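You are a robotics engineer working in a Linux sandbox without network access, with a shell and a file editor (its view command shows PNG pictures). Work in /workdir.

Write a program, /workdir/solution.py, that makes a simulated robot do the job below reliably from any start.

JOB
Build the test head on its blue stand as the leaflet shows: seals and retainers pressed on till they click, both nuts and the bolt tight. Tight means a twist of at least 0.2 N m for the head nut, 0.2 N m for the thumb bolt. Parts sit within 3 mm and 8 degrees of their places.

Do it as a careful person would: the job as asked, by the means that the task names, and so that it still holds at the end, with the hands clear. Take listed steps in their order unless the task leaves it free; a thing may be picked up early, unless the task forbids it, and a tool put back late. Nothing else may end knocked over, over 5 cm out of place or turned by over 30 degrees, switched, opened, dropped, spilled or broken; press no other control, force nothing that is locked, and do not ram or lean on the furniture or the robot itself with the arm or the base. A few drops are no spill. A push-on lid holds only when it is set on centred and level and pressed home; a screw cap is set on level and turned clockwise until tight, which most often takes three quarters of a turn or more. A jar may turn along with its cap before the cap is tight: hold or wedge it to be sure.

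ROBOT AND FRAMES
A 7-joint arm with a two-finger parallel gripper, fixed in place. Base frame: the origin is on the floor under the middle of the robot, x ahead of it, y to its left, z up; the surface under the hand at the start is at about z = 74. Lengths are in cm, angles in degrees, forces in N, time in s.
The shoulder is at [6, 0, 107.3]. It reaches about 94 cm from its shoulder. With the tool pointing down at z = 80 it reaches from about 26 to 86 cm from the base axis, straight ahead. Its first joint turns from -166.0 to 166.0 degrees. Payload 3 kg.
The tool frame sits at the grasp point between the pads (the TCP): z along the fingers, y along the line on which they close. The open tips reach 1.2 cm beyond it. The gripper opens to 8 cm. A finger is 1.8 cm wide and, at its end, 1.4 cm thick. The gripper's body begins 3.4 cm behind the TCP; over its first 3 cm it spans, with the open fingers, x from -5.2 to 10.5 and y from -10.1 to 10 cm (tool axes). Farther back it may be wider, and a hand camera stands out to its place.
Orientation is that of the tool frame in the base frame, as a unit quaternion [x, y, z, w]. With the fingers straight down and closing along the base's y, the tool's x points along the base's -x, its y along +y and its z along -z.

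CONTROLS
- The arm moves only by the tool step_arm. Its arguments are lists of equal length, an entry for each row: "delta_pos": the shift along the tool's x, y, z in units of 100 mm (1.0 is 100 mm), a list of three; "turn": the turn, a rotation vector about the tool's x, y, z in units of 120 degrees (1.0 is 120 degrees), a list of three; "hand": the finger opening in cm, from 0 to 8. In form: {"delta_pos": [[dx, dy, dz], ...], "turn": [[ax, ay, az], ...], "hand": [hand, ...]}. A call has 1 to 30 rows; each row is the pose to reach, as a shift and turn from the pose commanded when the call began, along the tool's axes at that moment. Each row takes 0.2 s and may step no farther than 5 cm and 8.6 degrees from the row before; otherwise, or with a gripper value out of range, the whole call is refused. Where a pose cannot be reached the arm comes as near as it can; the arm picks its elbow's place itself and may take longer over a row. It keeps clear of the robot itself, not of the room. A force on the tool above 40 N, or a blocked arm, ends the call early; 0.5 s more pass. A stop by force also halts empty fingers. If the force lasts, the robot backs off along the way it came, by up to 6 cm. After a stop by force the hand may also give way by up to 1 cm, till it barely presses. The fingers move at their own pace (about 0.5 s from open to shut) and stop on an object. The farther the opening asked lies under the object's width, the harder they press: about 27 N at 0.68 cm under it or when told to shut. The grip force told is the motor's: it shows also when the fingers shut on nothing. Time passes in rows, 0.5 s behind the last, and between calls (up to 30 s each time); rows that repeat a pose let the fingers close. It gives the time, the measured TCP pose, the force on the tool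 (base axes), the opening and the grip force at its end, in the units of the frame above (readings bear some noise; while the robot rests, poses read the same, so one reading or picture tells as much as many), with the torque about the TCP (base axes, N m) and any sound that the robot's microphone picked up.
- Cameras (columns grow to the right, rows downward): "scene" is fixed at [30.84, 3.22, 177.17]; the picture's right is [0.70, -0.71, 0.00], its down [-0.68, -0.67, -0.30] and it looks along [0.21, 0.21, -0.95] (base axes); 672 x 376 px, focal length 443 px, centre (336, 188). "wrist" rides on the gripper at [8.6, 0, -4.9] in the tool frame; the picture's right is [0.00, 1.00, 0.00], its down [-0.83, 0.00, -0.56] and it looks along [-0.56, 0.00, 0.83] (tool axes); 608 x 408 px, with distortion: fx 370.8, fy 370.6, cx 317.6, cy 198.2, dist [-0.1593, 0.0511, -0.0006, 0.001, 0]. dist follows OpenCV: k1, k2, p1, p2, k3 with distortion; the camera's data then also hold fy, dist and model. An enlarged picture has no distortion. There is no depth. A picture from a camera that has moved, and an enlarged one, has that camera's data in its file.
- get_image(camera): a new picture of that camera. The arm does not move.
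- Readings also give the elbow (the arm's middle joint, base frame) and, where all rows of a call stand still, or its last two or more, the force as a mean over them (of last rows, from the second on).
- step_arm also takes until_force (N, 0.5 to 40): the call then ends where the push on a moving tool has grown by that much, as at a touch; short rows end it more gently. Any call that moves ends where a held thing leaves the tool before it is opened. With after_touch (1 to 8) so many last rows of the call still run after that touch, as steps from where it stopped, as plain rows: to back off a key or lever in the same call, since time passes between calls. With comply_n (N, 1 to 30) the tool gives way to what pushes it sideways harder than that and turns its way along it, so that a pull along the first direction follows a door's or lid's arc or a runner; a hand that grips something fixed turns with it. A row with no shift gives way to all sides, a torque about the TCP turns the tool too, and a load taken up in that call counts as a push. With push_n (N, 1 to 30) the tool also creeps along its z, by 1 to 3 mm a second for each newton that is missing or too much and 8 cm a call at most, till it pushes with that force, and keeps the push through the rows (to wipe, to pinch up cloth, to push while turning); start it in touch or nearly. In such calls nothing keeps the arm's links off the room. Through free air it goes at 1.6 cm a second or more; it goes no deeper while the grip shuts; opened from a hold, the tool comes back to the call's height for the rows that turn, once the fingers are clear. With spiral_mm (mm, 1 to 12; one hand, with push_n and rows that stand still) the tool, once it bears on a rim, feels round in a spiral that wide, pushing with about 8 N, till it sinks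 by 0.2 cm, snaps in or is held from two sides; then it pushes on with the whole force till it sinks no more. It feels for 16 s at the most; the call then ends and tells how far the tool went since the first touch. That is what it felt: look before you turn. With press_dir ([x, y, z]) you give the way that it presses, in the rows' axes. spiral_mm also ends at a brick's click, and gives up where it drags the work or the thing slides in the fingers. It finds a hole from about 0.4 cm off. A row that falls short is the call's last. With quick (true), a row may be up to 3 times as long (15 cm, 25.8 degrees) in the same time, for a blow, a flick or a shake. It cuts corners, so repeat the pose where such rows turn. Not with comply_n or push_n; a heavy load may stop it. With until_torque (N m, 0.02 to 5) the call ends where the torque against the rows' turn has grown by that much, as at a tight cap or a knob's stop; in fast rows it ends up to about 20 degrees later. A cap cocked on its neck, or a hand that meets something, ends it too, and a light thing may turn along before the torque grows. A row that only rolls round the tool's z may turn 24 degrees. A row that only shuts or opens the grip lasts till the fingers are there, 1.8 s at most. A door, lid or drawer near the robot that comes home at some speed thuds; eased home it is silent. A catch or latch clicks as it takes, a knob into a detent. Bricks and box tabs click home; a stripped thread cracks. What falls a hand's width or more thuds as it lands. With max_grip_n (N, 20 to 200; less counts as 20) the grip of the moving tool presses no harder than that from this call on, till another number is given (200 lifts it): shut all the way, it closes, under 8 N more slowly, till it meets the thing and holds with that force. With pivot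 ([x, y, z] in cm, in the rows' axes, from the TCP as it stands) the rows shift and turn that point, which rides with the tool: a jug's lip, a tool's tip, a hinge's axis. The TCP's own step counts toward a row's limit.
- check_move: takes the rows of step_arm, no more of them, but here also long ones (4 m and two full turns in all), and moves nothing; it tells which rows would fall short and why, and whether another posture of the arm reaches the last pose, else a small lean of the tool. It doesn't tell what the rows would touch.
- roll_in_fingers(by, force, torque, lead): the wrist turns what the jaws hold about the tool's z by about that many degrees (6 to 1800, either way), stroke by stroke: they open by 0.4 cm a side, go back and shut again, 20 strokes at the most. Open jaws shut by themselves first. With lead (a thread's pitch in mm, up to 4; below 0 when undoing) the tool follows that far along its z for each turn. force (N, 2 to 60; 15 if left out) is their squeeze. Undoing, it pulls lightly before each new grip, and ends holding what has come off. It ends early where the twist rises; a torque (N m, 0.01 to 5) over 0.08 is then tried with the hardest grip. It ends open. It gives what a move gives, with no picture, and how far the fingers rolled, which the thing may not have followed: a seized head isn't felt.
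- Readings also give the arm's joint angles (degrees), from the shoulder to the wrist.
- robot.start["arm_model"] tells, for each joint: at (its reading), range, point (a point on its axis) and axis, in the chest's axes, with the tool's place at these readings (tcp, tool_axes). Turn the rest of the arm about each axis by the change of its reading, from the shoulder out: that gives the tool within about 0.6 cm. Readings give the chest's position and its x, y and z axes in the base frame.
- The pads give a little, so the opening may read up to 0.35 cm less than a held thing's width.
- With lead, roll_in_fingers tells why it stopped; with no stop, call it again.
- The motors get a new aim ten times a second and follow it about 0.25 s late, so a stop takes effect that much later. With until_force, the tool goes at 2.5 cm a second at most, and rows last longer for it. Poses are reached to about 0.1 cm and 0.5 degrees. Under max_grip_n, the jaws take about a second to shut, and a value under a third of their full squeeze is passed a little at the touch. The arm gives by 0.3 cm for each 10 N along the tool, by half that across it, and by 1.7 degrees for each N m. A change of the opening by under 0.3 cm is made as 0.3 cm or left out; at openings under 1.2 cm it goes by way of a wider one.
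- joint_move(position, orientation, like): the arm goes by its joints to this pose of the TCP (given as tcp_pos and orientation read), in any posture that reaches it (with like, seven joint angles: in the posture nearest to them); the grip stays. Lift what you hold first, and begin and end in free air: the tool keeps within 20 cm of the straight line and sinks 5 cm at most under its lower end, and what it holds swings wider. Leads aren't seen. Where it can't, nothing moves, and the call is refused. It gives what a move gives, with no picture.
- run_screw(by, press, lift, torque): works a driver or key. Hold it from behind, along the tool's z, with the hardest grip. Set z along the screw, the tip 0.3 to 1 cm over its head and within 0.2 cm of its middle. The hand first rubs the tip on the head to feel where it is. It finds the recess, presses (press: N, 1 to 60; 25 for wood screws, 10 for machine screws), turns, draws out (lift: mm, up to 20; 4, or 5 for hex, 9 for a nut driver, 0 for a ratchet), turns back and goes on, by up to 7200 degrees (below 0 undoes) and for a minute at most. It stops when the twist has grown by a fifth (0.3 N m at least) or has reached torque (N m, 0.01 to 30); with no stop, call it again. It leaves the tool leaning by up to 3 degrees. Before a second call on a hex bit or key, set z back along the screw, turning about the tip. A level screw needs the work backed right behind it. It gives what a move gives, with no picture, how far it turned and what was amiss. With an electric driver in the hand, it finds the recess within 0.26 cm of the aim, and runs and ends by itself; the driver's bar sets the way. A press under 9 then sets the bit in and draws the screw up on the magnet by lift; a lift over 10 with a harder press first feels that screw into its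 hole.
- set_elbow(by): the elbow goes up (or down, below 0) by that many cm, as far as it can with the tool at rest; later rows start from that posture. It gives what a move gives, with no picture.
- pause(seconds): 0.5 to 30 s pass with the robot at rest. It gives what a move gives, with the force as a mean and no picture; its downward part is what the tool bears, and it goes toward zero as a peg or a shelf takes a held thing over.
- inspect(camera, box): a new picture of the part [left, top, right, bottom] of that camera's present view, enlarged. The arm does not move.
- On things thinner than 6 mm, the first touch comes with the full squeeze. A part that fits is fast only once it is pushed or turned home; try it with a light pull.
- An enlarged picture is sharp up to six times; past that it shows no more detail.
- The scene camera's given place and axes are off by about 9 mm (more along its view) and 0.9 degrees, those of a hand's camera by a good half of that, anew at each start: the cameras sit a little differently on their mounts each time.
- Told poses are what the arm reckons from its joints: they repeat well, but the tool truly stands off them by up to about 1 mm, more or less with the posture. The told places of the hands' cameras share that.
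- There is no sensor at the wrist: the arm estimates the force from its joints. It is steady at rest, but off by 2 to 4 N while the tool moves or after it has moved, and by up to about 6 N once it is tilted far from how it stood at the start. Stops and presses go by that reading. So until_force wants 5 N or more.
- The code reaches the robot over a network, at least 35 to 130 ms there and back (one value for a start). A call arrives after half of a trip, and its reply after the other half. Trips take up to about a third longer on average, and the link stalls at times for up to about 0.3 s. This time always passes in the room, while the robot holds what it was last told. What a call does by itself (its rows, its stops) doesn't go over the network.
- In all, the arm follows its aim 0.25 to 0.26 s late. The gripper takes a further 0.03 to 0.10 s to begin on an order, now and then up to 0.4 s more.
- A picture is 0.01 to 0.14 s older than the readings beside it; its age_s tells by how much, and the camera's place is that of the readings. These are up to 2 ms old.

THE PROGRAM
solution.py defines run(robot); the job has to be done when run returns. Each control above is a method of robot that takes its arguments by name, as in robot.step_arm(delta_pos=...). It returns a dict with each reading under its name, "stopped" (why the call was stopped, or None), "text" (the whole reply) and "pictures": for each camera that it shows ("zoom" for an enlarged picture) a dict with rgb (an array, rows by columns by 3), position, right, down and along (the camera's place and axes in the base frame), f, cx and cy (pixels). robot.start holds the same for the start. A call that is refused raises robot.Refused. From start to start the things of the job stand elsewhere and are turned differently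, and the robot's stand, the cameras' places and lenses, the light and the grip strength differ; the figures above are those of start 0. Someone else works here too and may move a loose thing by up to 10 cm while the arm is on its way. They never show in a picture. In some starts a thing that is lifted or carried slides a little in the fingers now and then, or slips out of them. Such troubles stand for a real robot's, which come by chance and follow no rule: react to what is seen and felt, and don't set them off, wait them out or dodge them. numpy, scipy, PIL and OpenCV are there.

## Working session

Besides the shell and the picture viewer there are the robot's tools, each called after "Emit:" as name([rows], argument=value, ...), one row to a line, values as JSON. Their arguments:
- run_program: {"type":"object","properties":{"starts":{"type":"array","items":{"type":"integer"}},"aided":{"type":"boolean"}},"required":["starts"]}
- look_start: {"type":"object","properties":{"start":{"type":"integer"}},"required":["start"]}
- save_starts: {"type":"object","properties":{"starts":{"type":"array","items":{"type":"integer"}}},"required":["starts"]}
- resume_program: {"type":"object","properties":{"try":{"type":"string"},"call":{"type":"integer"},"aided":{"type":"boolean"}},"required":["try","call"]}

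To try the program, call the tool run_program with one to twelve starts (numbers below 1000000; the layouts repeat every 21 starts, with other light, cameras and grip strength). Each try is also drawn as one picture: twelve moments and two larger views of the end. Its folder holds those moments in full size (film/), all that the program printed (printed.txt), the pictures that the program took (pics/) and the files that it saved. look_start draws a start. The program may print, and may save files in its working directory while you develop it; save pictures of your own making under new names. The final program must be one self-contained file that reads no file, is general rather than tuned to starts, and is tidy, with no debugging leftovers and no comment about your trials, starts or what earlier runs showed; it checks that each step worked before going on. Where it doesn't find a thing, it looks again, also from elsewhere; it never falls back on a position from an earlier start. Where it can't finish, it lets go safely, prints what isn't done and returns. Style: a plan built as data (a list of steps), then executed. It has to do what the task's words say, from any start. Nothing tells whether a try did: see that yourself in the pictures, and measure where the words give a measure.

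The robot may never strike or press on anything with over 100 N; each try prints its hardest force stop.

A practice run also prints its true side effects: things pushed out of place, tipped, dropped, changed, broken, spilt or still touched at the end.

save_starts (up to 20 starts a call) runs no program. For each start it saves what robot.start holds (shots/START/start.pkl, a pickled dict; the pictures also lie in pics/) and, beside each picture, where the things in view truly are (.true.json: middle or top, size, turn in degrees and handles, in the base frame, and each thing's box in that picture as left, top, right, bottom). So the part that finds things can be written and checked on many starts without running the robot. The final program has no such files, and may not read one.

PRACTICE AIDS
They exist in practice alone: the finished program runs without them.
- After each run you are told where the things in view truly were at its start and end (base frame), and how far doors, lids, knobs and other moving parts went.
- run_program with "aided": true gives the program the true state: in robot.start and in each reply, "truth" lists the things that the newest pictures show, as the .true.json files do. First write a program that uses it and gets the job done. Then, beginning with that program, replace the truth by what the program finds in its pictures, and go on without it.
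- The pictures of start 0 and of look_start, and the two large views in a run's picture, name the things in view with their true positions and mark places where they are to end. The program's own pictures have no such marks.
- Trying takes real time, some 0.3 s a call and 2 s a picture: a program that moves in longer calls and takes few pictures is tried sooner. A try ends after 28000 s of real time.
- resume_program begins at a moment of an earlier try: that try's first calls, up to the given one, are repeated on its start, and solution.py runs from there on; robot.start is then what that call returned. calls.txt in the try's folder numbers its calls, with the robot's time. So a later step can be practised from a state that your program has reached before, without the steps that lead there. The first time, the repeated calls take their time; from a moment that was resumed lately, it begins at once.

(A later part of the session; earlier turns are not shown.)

View /tmp/a.png

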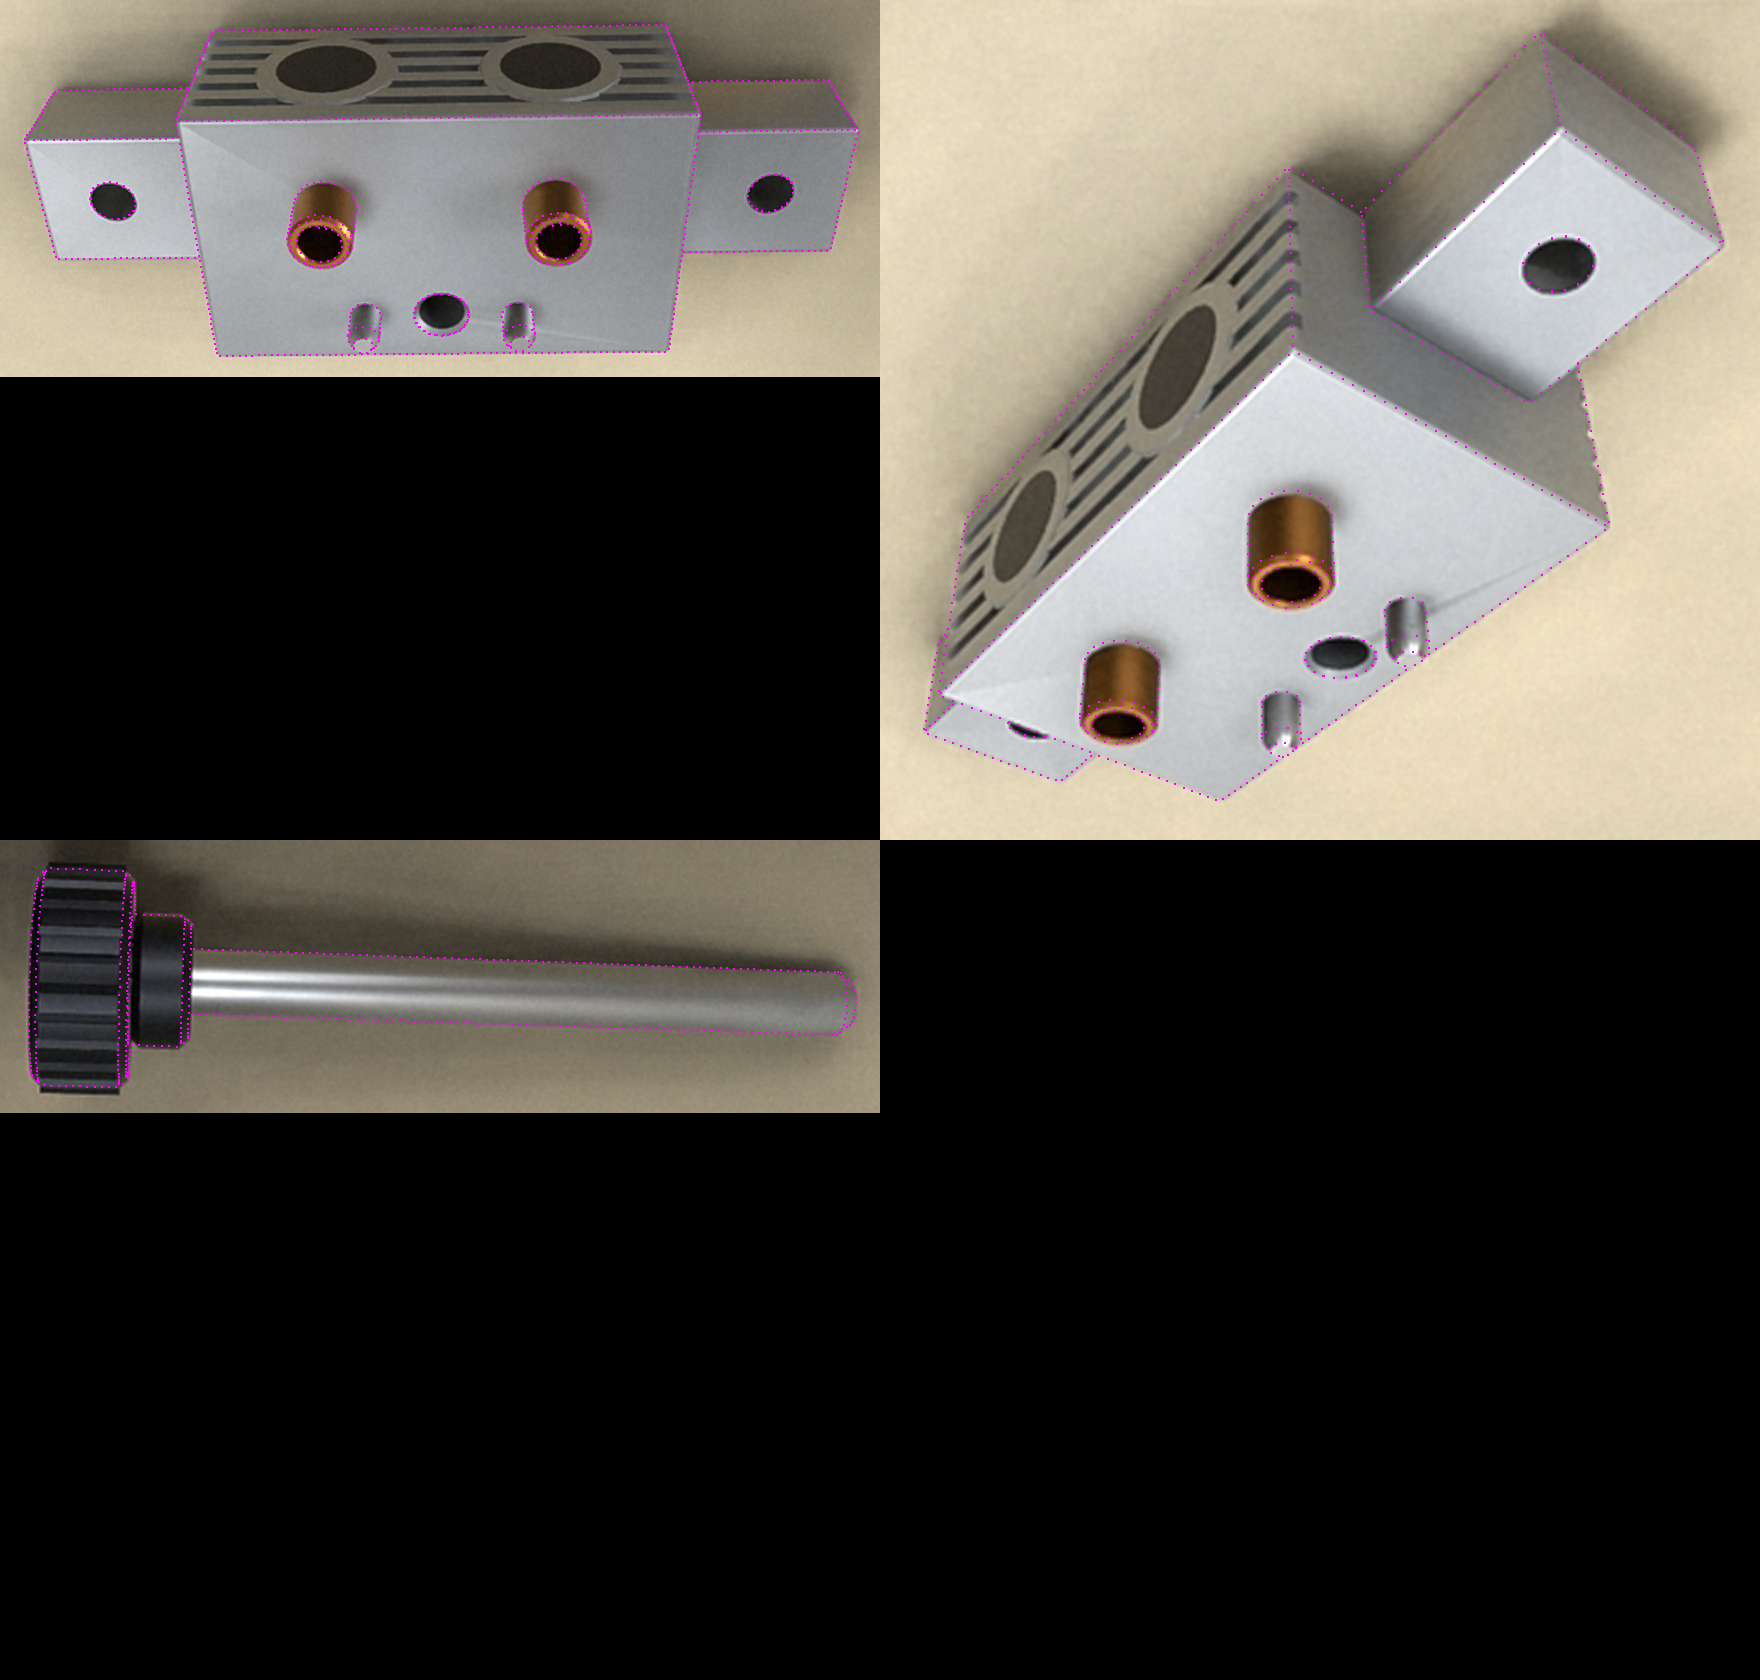

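View /tmp/b.png

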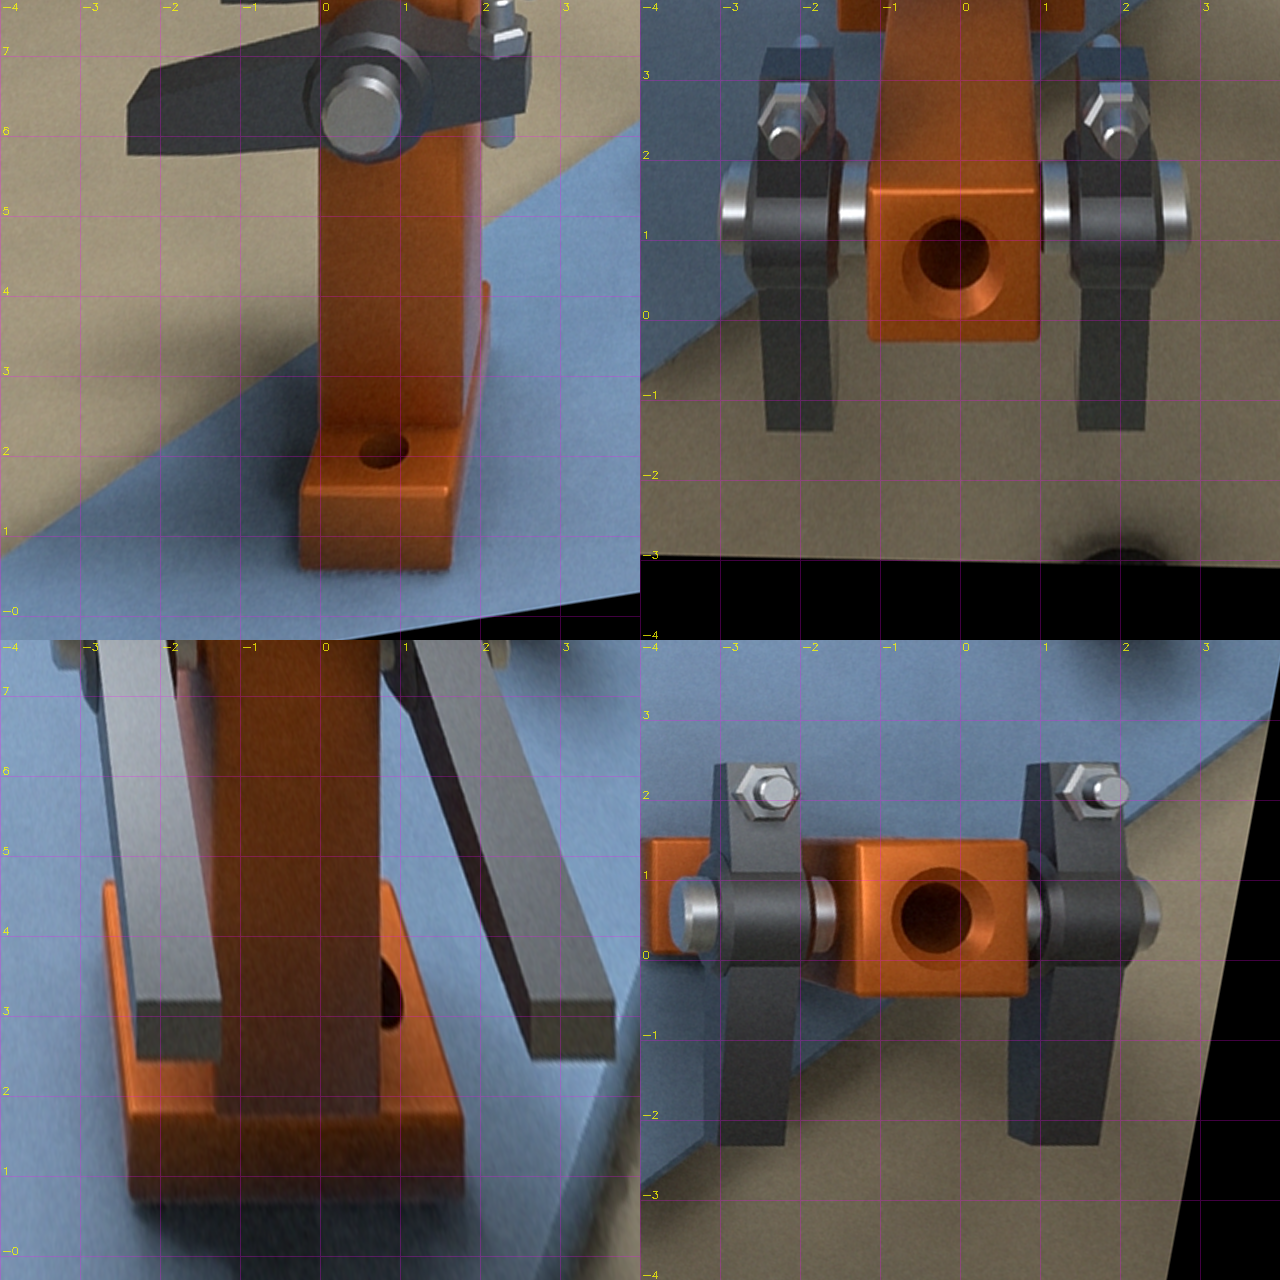

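```bash
cd /workdir; ls; ls runs src dev; cat src/a_head.py src/b_geom.py
```

```text
dev
pics
runs
shots
solution.py
src
start0
dev:
armlib.py
cal2.pkl
e1.py
e2.py
e3.py
e4.py
lib0.py
m1.py
m2.py
m3.py
m4.py
mont.py
off.py
rect.py

runs:
002_start2
003_start2
004_start2
005_start2
006_start2
007_start4
008_start2

src:
a_head.py
b_geom.py
d_view.py
"""Builds the test head on its stand, as the leaflet shows.

Lengths are in cm, angles in degrees, forces in N; poses are 4 x 4 matrices in the base frame.
Parts are found and measured by fitting their edges to wrist camera pictures; grasps and paths
are chosen with a clearance model of the hand. PLAN, at the end, lists the steps.
"""
from dataclasses import dataclass, field

import cv2
import numpy as np
from numpy.linalg import inv, norm
from scipy.optimize import least_squares
from scipy.spatial import ConvexHull
from scipy.spatial.transform import Rotation


# ---------------------------------------------------------------- poses

X, Y, Z = np.eye(3)


class Trouble(Exception):
    """A step did not work as meant."""


def unit(v):
    return v / np.maximum(norm(v, axis=-1, keepdims=True), 1e-12)


def spin(rotvec):
    """Rotation matrix for a rotation vector in degrees."""
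    return cv2.Rodrigues(np.radians(np.asarray(rotvec, float)))[0]


def rotvec(rot):
    return Rotation.from_matrix(rot).as_rotvec(degrees=True)


def pose(at=(0, 0, 0), rot=np.eye(3)):
    out = np.eye(4)
    out[:3, :3], out[:3, 3] = rot, at
    return out


def apply(frame, points):
    return np.asarray(points, float) @ frame[:3, :3].T + frame[:3, 3]


def shifted(frame, by):
    return pose(frame[:3, 3] + by, frame[:3, :3])


def angle(a, b):
    return np.degrees(np.arctan2(norm(np.cross(a, b)), a @ b))


def swing(a, b):
    """The smallest rotation that takes direction a to direction b."""
    axis = np.cross(a, b)
    if norm(axis) < 1e-9:
        axis = np.cross(a, X if abs(a[0]) < 0.9 else Y)
    return spin(unit(axis) * angle(a, b))


def heading(v):
    return np.degrees(np.arctan2(v[1], v[0]))


def wrap(degrees):
    return (degrees + 180) % 360 - 180


def between(a, b, share):
    turn = spin(rotvec(b[:3, :3] @ a[:3, :3].T) * share)
    return pose(a[:3, 3] + (b[:3, 3] - a[:3, 3]) * share, turn @ a[:3, :3])


def spread(a, b, step):
    """Evenly spaced points inside the stretch from a to b."""
    count = max(1, round(norm(b - a) / step))
    return a + np.outer((np.arange(count) + 0.5) / count, b - a)


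# ---------------------------------------------------------------- solids

class Lathe:
    """A solid of revolution about z, from a profile of (radius, height) pairs."""

    def __init__(self, *profile):
        self.profile = np.array(profile, float)
        way = unit(np.diff(self.profile, axis=0))
        sharp = np.r_[True, (way[1:] * way[:-1]).sum(1) < 0.9, True][:len(profile)]
        self.rings = self.profile[sharp & (self.profile[:, 0] > 0)]
        self.spans = np.c_[self.profile[:-1], self.profile[1:]]

    @staticmethod
    def circles(rings, step):
        counts = np.maximum(8, 2 * np.pi * rings[:, 0] / step).astype(int)
        turn = np.concatenate([(np.arange(n) + 0.5) * 2 * np.pi / n for n in counts])
        r, z = np.repeat(rings, counts, axis=0).T
        cos, sin = np.cos(turn), np.sin(turn)
        return np.c_[r * cos, r * sin, z], np.c_[-sin, cos, 0 * z]

    def edges(self, eye, step):
        """Points and tangents of the creases, and of the outline as seen from the eye."""
        found = [self.circles(self.rings, step)]
        far, toward = np.hypot(*eye[:2]), np.arctan2(eye[1], eye[0])
        for r0, z0, r1, z1 in self.spans[self.spans[:, 3] - self.spans[:, 1] > step / 2]:
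            radius_at_eye = r0 + (r1 - r0) * (eye[2] - z0) / (z1 - z0)
            if abs(radius_at_eye) < far:
                for turn in toward + np.array([-1, 1]) * np.arccos(radius_at_eye / far):
                    out = np.array([np.cos(turn), np.sin(turn), 0])
                    a, b = out * r0 + Z * z0, out * r1 + Z * z1
                    points = spread(a, b, step)
                    found.append((points, np.tile(unit(b - a), (len(points), 1))))
        return [np.concatenate(column) for column in zip(*found)]

    def hides(self, points, rays, slack):
        """Which rays meet the solid, farther than slack from their start."""
        r0, z0, r1, z1 = self.spans.T
        slope = (r1 - r0) / np.where(z1 == z0, 1e-9, z1 - z0)
        (px, py, pz), (dx, dy, dz) = points.T[:, :, None], rays.T[:, :, None]
        flat, hit = z1 == z0, np.zeros(len(points), bool)
        with np.errstate(all='ignore'):
            t = (z0[flat] - pz) / dz
            r = np.hypot(px + t * dx, py + t * dy)
            hit |= ((t > slack) & ((r - r0[flat]) * (r - r1[flat]) < 0)).any(1)
            r0, z0, z1, slope = r0[~flat], z0[~flat], z1[~flat], slope[~flat]
            here, growth = r0 + slope * (pz - z0), slope * dz
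            a, b = dx * dx + dy * dy - growth ** 2, px * dx + py * dy - here * growth
            root = np.sqrt(b * b - a * (px * px + py * py - here ** 2))
            for t in ((-b - root) / a, (-b + root) / a):
                z = pz + t * dz
                hit |= ((t > slack) & ((z - z0) * (z - z1) < 0)).any(1)
        return hit

    def skin(self, step):
        rings = [spread(span[:2], span[2:], step) for span in self.spans]
        return self.circles(np.concatenate(rings + [self.rings]), step)[0]


class Hull:
    """A convex solid, from its corners."""

    def __init__(self, corners):
        self.corners = np.array(corners, float)
        hull = ConvexHull(self.corners)
        self.planes, self.triangles = hull.equations, self.corners[hull.simplices]
        self.creases = [self.corners[np.delete(hull.simplices[i], k)]
                        for i, others in enumerate(hull.neighbors) for k, j in enumerate(others)
                        if i < j and self.planes[i, :3] @ self.planes[j, :3] < 0.95]

    def edges(self, eye, step):
        points = [spread(a, b, step) for a, b in self.creases]
        tangents = unit(np.array([b - a for a, b in self.creases]))
        return np.concatenate(points), np.repeat(tangents, [len(p) for p in points], axis=0)

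    def hides(self, points, rays, slack):
        height = points @ self.planes[:, :3].T + self.planes[:, 3]
        rate = rays @ self.planes[:, :3].T
        t = -height / np.where(rate == 0, 1e-9, rate)
        enter, leave = np.where(rate < 0, t, -np.inf).max(1), np.where(rate >= 0, t, np.inf).min(1)
        return leave > np.maximum(enter, 0) + slack

    def skin(self, step):
        points = [self.corners, self.edges(None, step)[0]]
        for a, b, c in self.triangles:
            for share in spread(np.zeros(1), np.ones(1), step / max(norm(b - a), norm(c - a)))[:, 0]:
                points.append(spread(a + (b - a) * share, a + (c - a) * share, step))
        return np.concatenate(points)


def block(xs, ys, zs):
    return Hull([(x, y, z) for x in xs for y in ys for z in zs])


class Shape:
    """Solids, each with its pose; a bare solid stands at the origin."""

    def __init__(self, *solids):
        self.solids = [s if isinstance(s, tuple) else (s, np.eye(4)) for s in solids]
        self.skins = {}

    def __add__(self, other):
        return Shape(*self.solids, *other.solids)

    def at(self, frame):
        return Shape(*[(solid, frame @ own) for solid, own in self.solids])

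    def hides(self, points, eye, slack=0.04):
        rays, hidden = unit(eye - points), np.zeros(len(points), bool)
        for solid, own in self.solids:
            left = ~hidden
            hidden[left] = solid.hides(apply(inv(own), points[left]), rays[left] @ own[:3, :3], slack)
        return hidden

    def edges(self, eye, step):
        """Points and tangents of the edges that can be seen from the eye."""
        found = [(solid.edges(apply(inv(own), eye), step), own) for solid, own in self.solids]
        points = np.concatenate([apply(own, p) for (p, _), own in found])
        tangents = np.concatenate([t @ own[:3, :3].T for (_, t), own in found])
        seen = ~self.hides(points, eye)
        return points[seen], tangents[seen]

    def skin(self, step=0.3):
        """Points that cover the surface."""
        if step not in self.skins:
            self.skins[step] = np.concatenate([apply(own, s.skin(step)) for s, own in self.solids])
        return self.skins[step]
```

```bash
cd /workdir; cat src/d_view.py; cat dev/armlib.py dev/off.py
```

```text
# ---------------------------------------------------------------- fitting shapes to pictures

def nudged(frame, step):
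    """The pose shifted by step[:3] and turned about its own origin by step[3:] (radians)."""
    return pose(frame[:3, 3] + step[:3], spin(np.degrees(step[3:])) @ frame[:3, :3])


def offset(frame, base):
    """The step that nudges base onto frame."""
    return np.r_[frame[:3, 3] - base[:3, 3], np.radians(rotvec(frame[:3, :3] @ base[:3, :3].T))]


def stiffness(shift, turn, axes=np.eye(3)):
    """Weight of a pose known to within shift (cm) and turn (degrees) along the given axes."""
    sigma = np.r_[np.broadcast_to(shift, 3), np.radians(np.broadcast_to(turn, 3))]
    both = np.kron(np.eye(2), axes)
    return both @ np.diag(sigma ** -2.0) @ both.T


@dataclass
class Fit:
    pose: np.ndarray
    score: float = 0.0      # how much of the shape's edges the picture shows, 0 to 1
    weight: np.ndarray = field(default_factory=lambda: np.zeros((6, 6)))


class View:
    """A picture without distortion, and the pose of the camera that took it."""

    def __init__(self, picture, frame, screen=Shape()):
        self.rgb, self.f = picture['rgb'], picture['f']
        self.centre = np.array([picture['cx'], picture['cy']]) - 0.5
        self.size = np.array(self.rgb.shape[1::-1])
        self.frame, self.eye = frame, frame[:3, 3]
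        self.screen = screen    # what may stand between the camera and the things looked for
        self.tone = cv2.GaussianBlur(np.log(self.rgb.astype(np.float32) + 20), (0, 0), 0.9)
        self.maps = {}

    def project(self, points):
        seen = apply(inv(self.frame), points)
        return self.centre + self.f * seen[..., :2] / np.maximum(seen[..., 2:], 0.5)

    def holds(self, pixels, border=2):
        return ((pixels > border) & (pixels < self.size - 1 - border)).all(-1)

    def pixel_size(self, point):
        return max(1.0, (point - self.eye) @ self.frame[:3, 2]) / self.f

    def on_level(self, pixels, height):
        """Where the rays through these pixels meet a level plane."""
        flat = (np.asarray(pixels) - self.centre) / self.f
        rays = np.concatenate([flat, np.ones_like(flat[..., :1])], -1) @ self.frame[:3, :3].T
        return self.eye + rays * (height - self.eye[2]) / np.minimum(rays[..., 2:], -1e-3)

    def outline(self, shape, frame, spacing):
        """The shape's visible edge points, with their pixels and their normals in the picture."""
        points, tangents = shape.at(frame).edges(self.eye, spacing * self.pixel_size(frame[:3, 3]))
        pixels = self.project(points)
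        along = self.project(points + 0.01 * tangents) - pixels
        keep = self.holds(pixels) & (norm(along, axis=1) > 0.002 / self.pixel_size(frame[:3, 3]))
        keep[keep] = ~self.screen.hides(points[keep], self.eye)
        return points[keep], pixels[keep], unit(along[keep]) @ [[0, 1], [-1, 0]]

    def crossings(self, pixels, normals, reach):
        """The strongest edges across each point: their distances in pixels, their weights 0 to 1."""
        steps = np.arange(-reach - 2, reach + 3)
        line = pixels[:, None] + normals[:, None] * steps[:, None]
        sideways = (normals @ [[0, 1], [-1, 0]])[:, None]
        tones = sum(cv2.remap(self.tone, (line + s * sideways).astype(np.float32), None, cv2.INTER_LINEAR,
                              borderMode=cv2.BORDER_REPLICATE) for s in (-1.5, 0, 1.5)) / 3
        slope = norm(tones[:, 2:] - tones[:, :-2], axis=2) / 2
        left, middle, right = slope[:, :-2], slope[:, 1:-1], slope[:, 2:]
        strength = np.where((middle >= left) & (middle > right), middle, 0)
        where = steps[2:-2] + 0.5 * (right - left) / np.maximum(2 * middle - left - right, 1e-6)
        best = np.argsort(-strength, axis=1)[:, :6]
        strength = np.take_along_axis(strength, best, 1)
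        return np.take_along_axis(where, best, 1), strength ** 2 / (strength ** 2 + 0.025 ** 2)

    def slopes(self, points, pixels, normals, origin):
        """How far each edge point moves along its normal, for each way of nudging the pose."""
        depth = (points - self.eye) @ self.frame[:3, 2]
        across = np.c_[normals * self.f, -((pixels - self.centre) * normals).sum(1)] / depth[:, None]
        across = across @ self.frame[:3, :3].T
        return np.c_[across, np.cross(points - origin, across)]

    def edge_maps(self, cell):
        """For eight directions, how clearly an edge runs through each cell of so many pixels."""
        if cell not in self.maps:
            gx, gy = (cv2.Sobel(self.tone, -1, dx, 1 - dx, scale=1 / 8) for dx in (1, 0))
            xx, xy, yy = (cv2.blur((a * b).sum(2), (3, 3)) for a, b in ((gx, gx), (gx, gy), (gy, gy)))
            maps = []
            for turn in np.arange(8) * np.pi / 8:
                cos, sin = float(np.cos(turn)), float(np.sin(turn))
                share = ((cos * cos * xx + 2 * cos * sin * xy + sin * sin * yy) / (xx + yy + 0.013 ** 2)) ** 2
                pooled = cv2.dilate(share, np.ones((cell | 1, cell | 1)))[::cell, ::cell]
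                maps.append(cv2.GaussianBlur(pooled, (0, 0), 0.6))
            self.maps[cell] = np.array(maps)
        return self.maps[cell]

    def seek(self, shape, guesses, radius, grain, level=False):
        """Slides each guess over the picture, by up to radius (cm), to where its edges match best."""
        size = self.pixel_size(guesses[0][:3, 3])
        cell = max(1, round(grain / size))
        span = int(radius / size / cell) + 1
        maps = np.pad(self.edge_maps(cell), ((0, 0), (span, span + 1), (span, span + 1)))
        windows = np.lib.stride_tricks.sliding_window_view(maps, (2 * span + 1,) * 2, (1, 2))
        found = []
        for guess in guesses:
            points, pixels, normals = self.outline(shape, guess, max(4, 2 * cell))
            if len(points) < 8:
                continue
            column, row = np.round(pixels / cell).astype(int).T
            way = np.round(np.arctan2(normals[:, 1], normals[:, 0]) * 8 / np.pi).astype(int) % 8
            scores = windows[way, row, column].mean(0)
            slide = (np.array(np.unravel_index(scores.argmax(), scores.shape))[::-1] - span) * cell
            middle = points.mean(0)
            if level:
                move = self.on_level(self.project(middle) + slide, middle[2]) - middle
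            else:
                move = self.frame[:3, :2] @ slide * self.pixel_size(middle)
            found.append(Fit(shifted(guess, move), float(scores.max())))
        return sorted(found, key=lambda fit: -fit.score)

    def fit(self, shape, start, hold, prior=None, reach=0.15):
        """Draws the shape onto the picture's edges from up to reach (cm) away; hold ties it to prior."""
        prior = start if prior is None else prior
        result = Fit(start)
        first = np.clip(reach / self.pixel_size(start[:3, 3]), 3, 40)
        for span in (first, max(3, first / 2.5), 3):
            points, pixels, normals = self.outline(shape, result.pose, 4)
            if len(points) < 12:
                return Fit(result.pose)
            where, weights = self.crossings(pixels, normals, int(span) + 1)
            slopes = self.slopes(points, pixels, normals, result.pose[:3, 3])
            away, step = offset(result.pose, prior), np.zeros(6)
            trust = min(1.0, 60 / len(points))
            for blur in np.geomspace(span / 2, max(0.9, span / 6), 8):
                shares = weights * np.exp(-0.5 * ((where - (slopes @ step)[:, None]) / blur) ** 2)
                support = shares.max(1)
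                shares /= shares.sum(1, keepdims=True) + 0.15
                weight = (slopes.T * shares.sum(1)) @ slopes * trust
                step = np.linalg.solve(weight + hold, slopes.T @ (shares * where).sum(1) * trust - hold @ away)
            result = Fit(nudged(result.pose, step), support.mean(), weight)
        return result


import pickle, time, os
from PIL import Image
DOWN = np.diag([-1., 1, -1])
MOUNT = pose((8.6, 0, -4.9), spin(Y * -34.25) @ spin(Z * 90))
class Kin:
    def __init__(s, start):
        m = start['arm_model']; base = np.array(start['chest position'])
        s.at = np.array(m['at']); s.points = np.array(m['point']) + base; s.axes = np.array(m['axis'])
        s.tool = pose(np.array(m['tcp']) + base, np.array(m['tool_axes']).T); s.low, s.high = np.array(m['range']).T
    def fk(s, q):
        T = np.eye(4); P = []; A = []
        for p, a, d in zip(s.points, s.axes, q - s.at):
            P.append(apply(T, p)); A.append(T[:3, :3] @ a)
            R = spin(a * d); T = T @ pose(p - R @ p, R)
        return T @ s.tool, np.array(P), np.array(A)
class A:
    def __init__(s, robot):
        s.r = robot; s.upd(robot.start); s.hand = 8.; s.shots = []
    def upd(s, r):
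        s.last = r; s.T = pose(r['tcp_pos'], Rotation.from_quat(r['orientation']).as_matrix()); s.q = np.array(r['joint angles']); return r
    def go(s, T, hand=None, step=4., rest=1, **kw):
        if hand is not None: s.hand = hand
        for it in range(5):
            D = inv(s.T) @ T; d = D[:3, 3]; w = rotvec(D[:3, :3])
            n = max(1, int(np.ceil(max(norm(d) / step, norm(w) / 8))))
            sh = np.minimum(1, np.arange(1, n + 1 + rest) / n)[:30]
            r = s.upd(s.r.step_arm(delta_pos=np.outer(sh, d / 10).tolist(), turn=np.outer(sh, w / 120).tolist(), hand=[s.hand] * len(sh), **kw))
            if sh[-1] == 1 or r['stopped']: break
        return r
    def shot(s, name, box=None, cam='wrist'):
        r = s.r.get_image(camera=cam) if box is None else s.r.inspect(camera=cam, box=[int(b) for b in box])
        p = list(r['pictures'].values())[0]
        Image.fromarray(p['rgb']).save(name + '.png')
        d = {k: v for k, v in p.items() if k != 'rgb'}; d.update(T=s.T, q=s.q, truth=r.get('truth'), name=name, gap=s.last['finger_gap'], box=box)
        pickle.dump(d, open(name + '.pkl', 'wb'))
        return p
    def look(s, c, az, el, dist, roll=0):
        R = spin(Z * az) @ spin(Y * (el - 55.75)) @ DOWN
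        T = pose(c, R @ MOUNT[:3, :3]) @ pose(-Z * dist, spin(Z * roll)) @ inv(MOUNT)
        return s.go(T, rest=2)
    def zoom(s, name, c, size):
        v = apply(inv(s.T @ MOUNT), c); z = v[2]; u = 317.6 + 370.8 * v[0] / z; w = 198.2 + 370.8 * v[1] / z
        h = max(34, 370.8 * size / z / 2)
        return s.shot(name, [max(0, u - h * 1.49), max(0, w - h), min(608, u + h * 1.49), min(408, w + h)])
import sys, glob, pickle, time
from PIL import Image
for f in ['src/a_head.py','src/b_geom.py','src/d_view.py']: exec(open('/workdir/'+f).read())
np.set_printoptions(precision=3,suppress=True,linewidth=170)
MOUNT = pose((8.65, 0, -4.9), spin(Y * -34.2) @ spin(Z * 90))
def load(n):
    n=n[:-4] if n.endswith(('.pkl','.png')) else n
    d=pickle.load(open(n+'.pkl','rb')); d['rgb']=np.array(Image.open(n+'.png').convert('RGB'))
    U,_,V=np.linalg.svd(np.c_[d['right'],d['down'],d['along']]); d['told']=pose(d['position'],U@V); return d
def draw(v,shape,T,up=2,im=None,col=(255,0,255),spacing=3):
    if im is None: im=cv2.resize(v.rgb,None,fx=up,fy=up,interpolation=cv2.INTER_CUBIC)
    _,px,_=v.outline(shape,T,spacing)
    for u,w in ((px+.5)*up-.5).round().astype(int): im[w:w+1,u:u+1]=col; im[max(0,w-1):w+1,max(0,u-1):u+1]=col
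    return im
def sheet(ims,out='/tmp/a.png',cols=2,scale=1):
    h=max(i.shape[0] for i in ims); w=max(i.shape[1] for i in ims)
    W=np.zeros((h*((len(ims)+cols-1)//cols),w*cols,3),np.uint8)
    for k,i in enumerate(ims): W[k//cols*h:k//cols*h+i.shape[0],k%cols*w:k%cols*w+i.shape[1]]=i
    if scale!=1: W=cv2.resize(W,None,fx=scale,fy=scale,interpolation=cv2.INTER_AREA)
    Image.fromarray(W).save(out)
def rect(v,T,ex,ey,xr,yr,ppc=50,grid=1.):
    xs=np.arange(xr[0],xr[1],1/ppc); ys=np.arange(yr[1],yr[0],-1/ppc)
    P=apply(T,xs[None,:,None]*np.array(ex)+ys[:,None,None]*np.array(ey))
    im=cv2.remap(v.rgb,v.project(P).astype(np.float32),None,cv2.INTER_CUBIC); ov=im.copy()
    for x in np.arange(np.ceil(xr[0]/grid)*grid,xr[1],grid):
        u=int(round((x-xr[0])*ppc)); cv2.line(ov,(u,0),(u,im.shape[0]),(255,0,255),1); cv2.putText(im,f'{x:.3g}',(u+2,10),0,.35,(255,255,0))
    for y in np.arange(np.ceil(yr[0]/grid)*grid,yr[1],grid):
        w=int(round((yr[1]-y)*ppc)); cv2.line(ov,(0,w),(im.shape[1],w),(255,0,255),1); cv2.putText(im,f'{y:.3g}',(2,w-2),0,.35,(255,255,0))
    return cv2.addWeighted(im,.75,ov,.25,0)
def triang(ds,pxs,C=np.eye(4)):
    A=np.zeros((3,3));b=np.zeros(3);rs=[]
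    for d,p in zip(ds,pxs):
        F=d['told']@C; r=unit(F[:3,:3]@[(p[0]+.5-d['cx'])/d['f'],(p[1]+.5-d['cy'])/d['f'],1]); M=np.eye(3)-np.outer(r,r); A+=M; b+=M@F[:3,3]
    return np.linalg.solve(A,b)
def bundle(make,par,free,ds,T0,C,fitC=False,reach=(.3,.15,.08,.05,.04),sig=(.03,.03),hold=None,verbose=True,psig=.3,screen=None,seek=0):
    """shape parameters, common pose, camera correction and per-view errors"""
    par=dict(par); T=T0.copy(); E=[np.eye(4) for d in ds]; C=C.copy(); par0=dict(par); Tp=T0.copy()
    hold=stiffness(1,(0.01,0.01,5)) if hold is None else hold
    vs=[View(d,np.eye(4)) for d in ds]
    if seek:
        for i,(d,v) in enumerate(zip(ds,vs)):
            v.frame=d['told']@C; v.eye=v.frame[:3,3]
            E[i]=pose(v.seek(make(par),[T],seek,seek/15)[0].pose[:3,3]-T[:3,3])
    for rc in reach:
        sh=make(par); n=len(free)+12+6*len(ds); obs=[]
        alts=[make({**par,k:par[k]+1e-3}) for k in free]
        from scipy.spatial import cKDTree
        for i,(d,v) in enumerate(zip(ds,vs)):
            v.frame=d['told']@C; v.eye=v.frame[:3,3]
            if screen: v.screen=screen(d,C)
            Ti=nudged(T,offset(E[i],np.eye(4)))
            P,px,nm=v.outline(sh,Ti,4)
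            if len(P)<5: continue
            span=max(3,rc/v.pixel_size(T[:3,3])); wh,w=v.crossings(px,nm,int(span)+1)
            S=v.slopes(P,px,nm,T[:3,3]); J=np.zeros((len(P),n)); step=4*v.pixel_size(Ti[:3,3])
            for k,al in enumerate(alts):
                Q=np.concatenate([apply(o,s.edges(apply(inv(o),v.eye),step)[0]) for s,o in al.at(Ti).solids])
                dist,idx=cKDTree(Q).query(P); J[:,k]=np.where(dist<.01,((Q[idx]-P)*S[:,:3]).sum(1)/1e-3,0)
            m=len(free); J[:,m:m+6]=S; J[:,m+12+6*i:m+18+6*i]=S
            Sc=v.slopes(P,px,nm,v.eye); R=v.frame[:3,:3]
            J[:,m+6:m+9]=-Sc[:,:3]@R; J[:,m+9:m+12]=-Sc[:,3:]@R
            obs.append((J,wh,w,span))
        m=len(free); H0=np.zeros((n,n)); a=np.zeros(n)
        H0[:m,:m]=np.eye(m)/psig**2; a[:m]=[par[k]-par0[k] for k in free]
        H0[m:m+6,m:m+6]=hold; a[m:m+6]=offset(T,Tp)
        H0[m+6:m+12,m+6:m+12]=stiffness(1,1) if fitC else stiffness(1e-5,1e-5)
        for i in range(len(ds)):
            s=slice(m+12+6*i,m+18+6*i); H0[s,s]=stiffness(*sig); a[s]=offset(E[i],np.eye(4))
        x=np.zeros(n)
        for t in np.linspace(0,1,8):
            H=H0.copy(); g=-H0@a; sc=[]
            for J,wh,w,span in obs:
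                bl=(span/2)**(1-t)*max(.9,span/5)**t
                r=w*np.exp(-.5*((wh-(J@x)[:,None])/bl)**2); sc.append(r.max(1).mean()); r/=r.sum(1,keepdims=True)+.15
                H+=(J.T*r.sum(1))@J*.3; g+=J.T@(r*wh).sum(1)*.3
            x=np.linalg.solve(H,g)
        for k,kk in enumerate(free): par[kk]+=x[k]
        T=nudged(T,x[m:m+6]); C=C@nudged(np.eye(4),x[m+6:m+12])
        E=[nudged(E[i],x[m+12+6*i:m+18+6*i]) for i in range(len(ds))]
    sd=np.sqrt(np.diag(inv(H)))
    if verbose:
        print({k:f'{par[k]:.3f}~{s:.3f}' for k,s in zip(free,sd)}); print('T',T[:3,3],rotvec(T[:3,:3]),'C',C[:3,3],rotvec(C[:3,:3]),sd[m:m+12]); print('score',np.array(sc))
        print('E',np.array([e[:3,3] for e in E]).T)
    for d,v in zip(ds,vs): v.frame=d['told']@C; v.eye=v.frame[:3,3]
    return par,T,C,[(v,nudged(T,offset(e,np.eye(4)))) for v,e in zip(vs,E)]
def hexa(r,z0,z1,turn=0): 
    a=np.radians(turn+np.arange(6)*60); return Hull([(r*np.cos(t),r*np.sin(t),z) for t in a for z in (z0,z1)])
```

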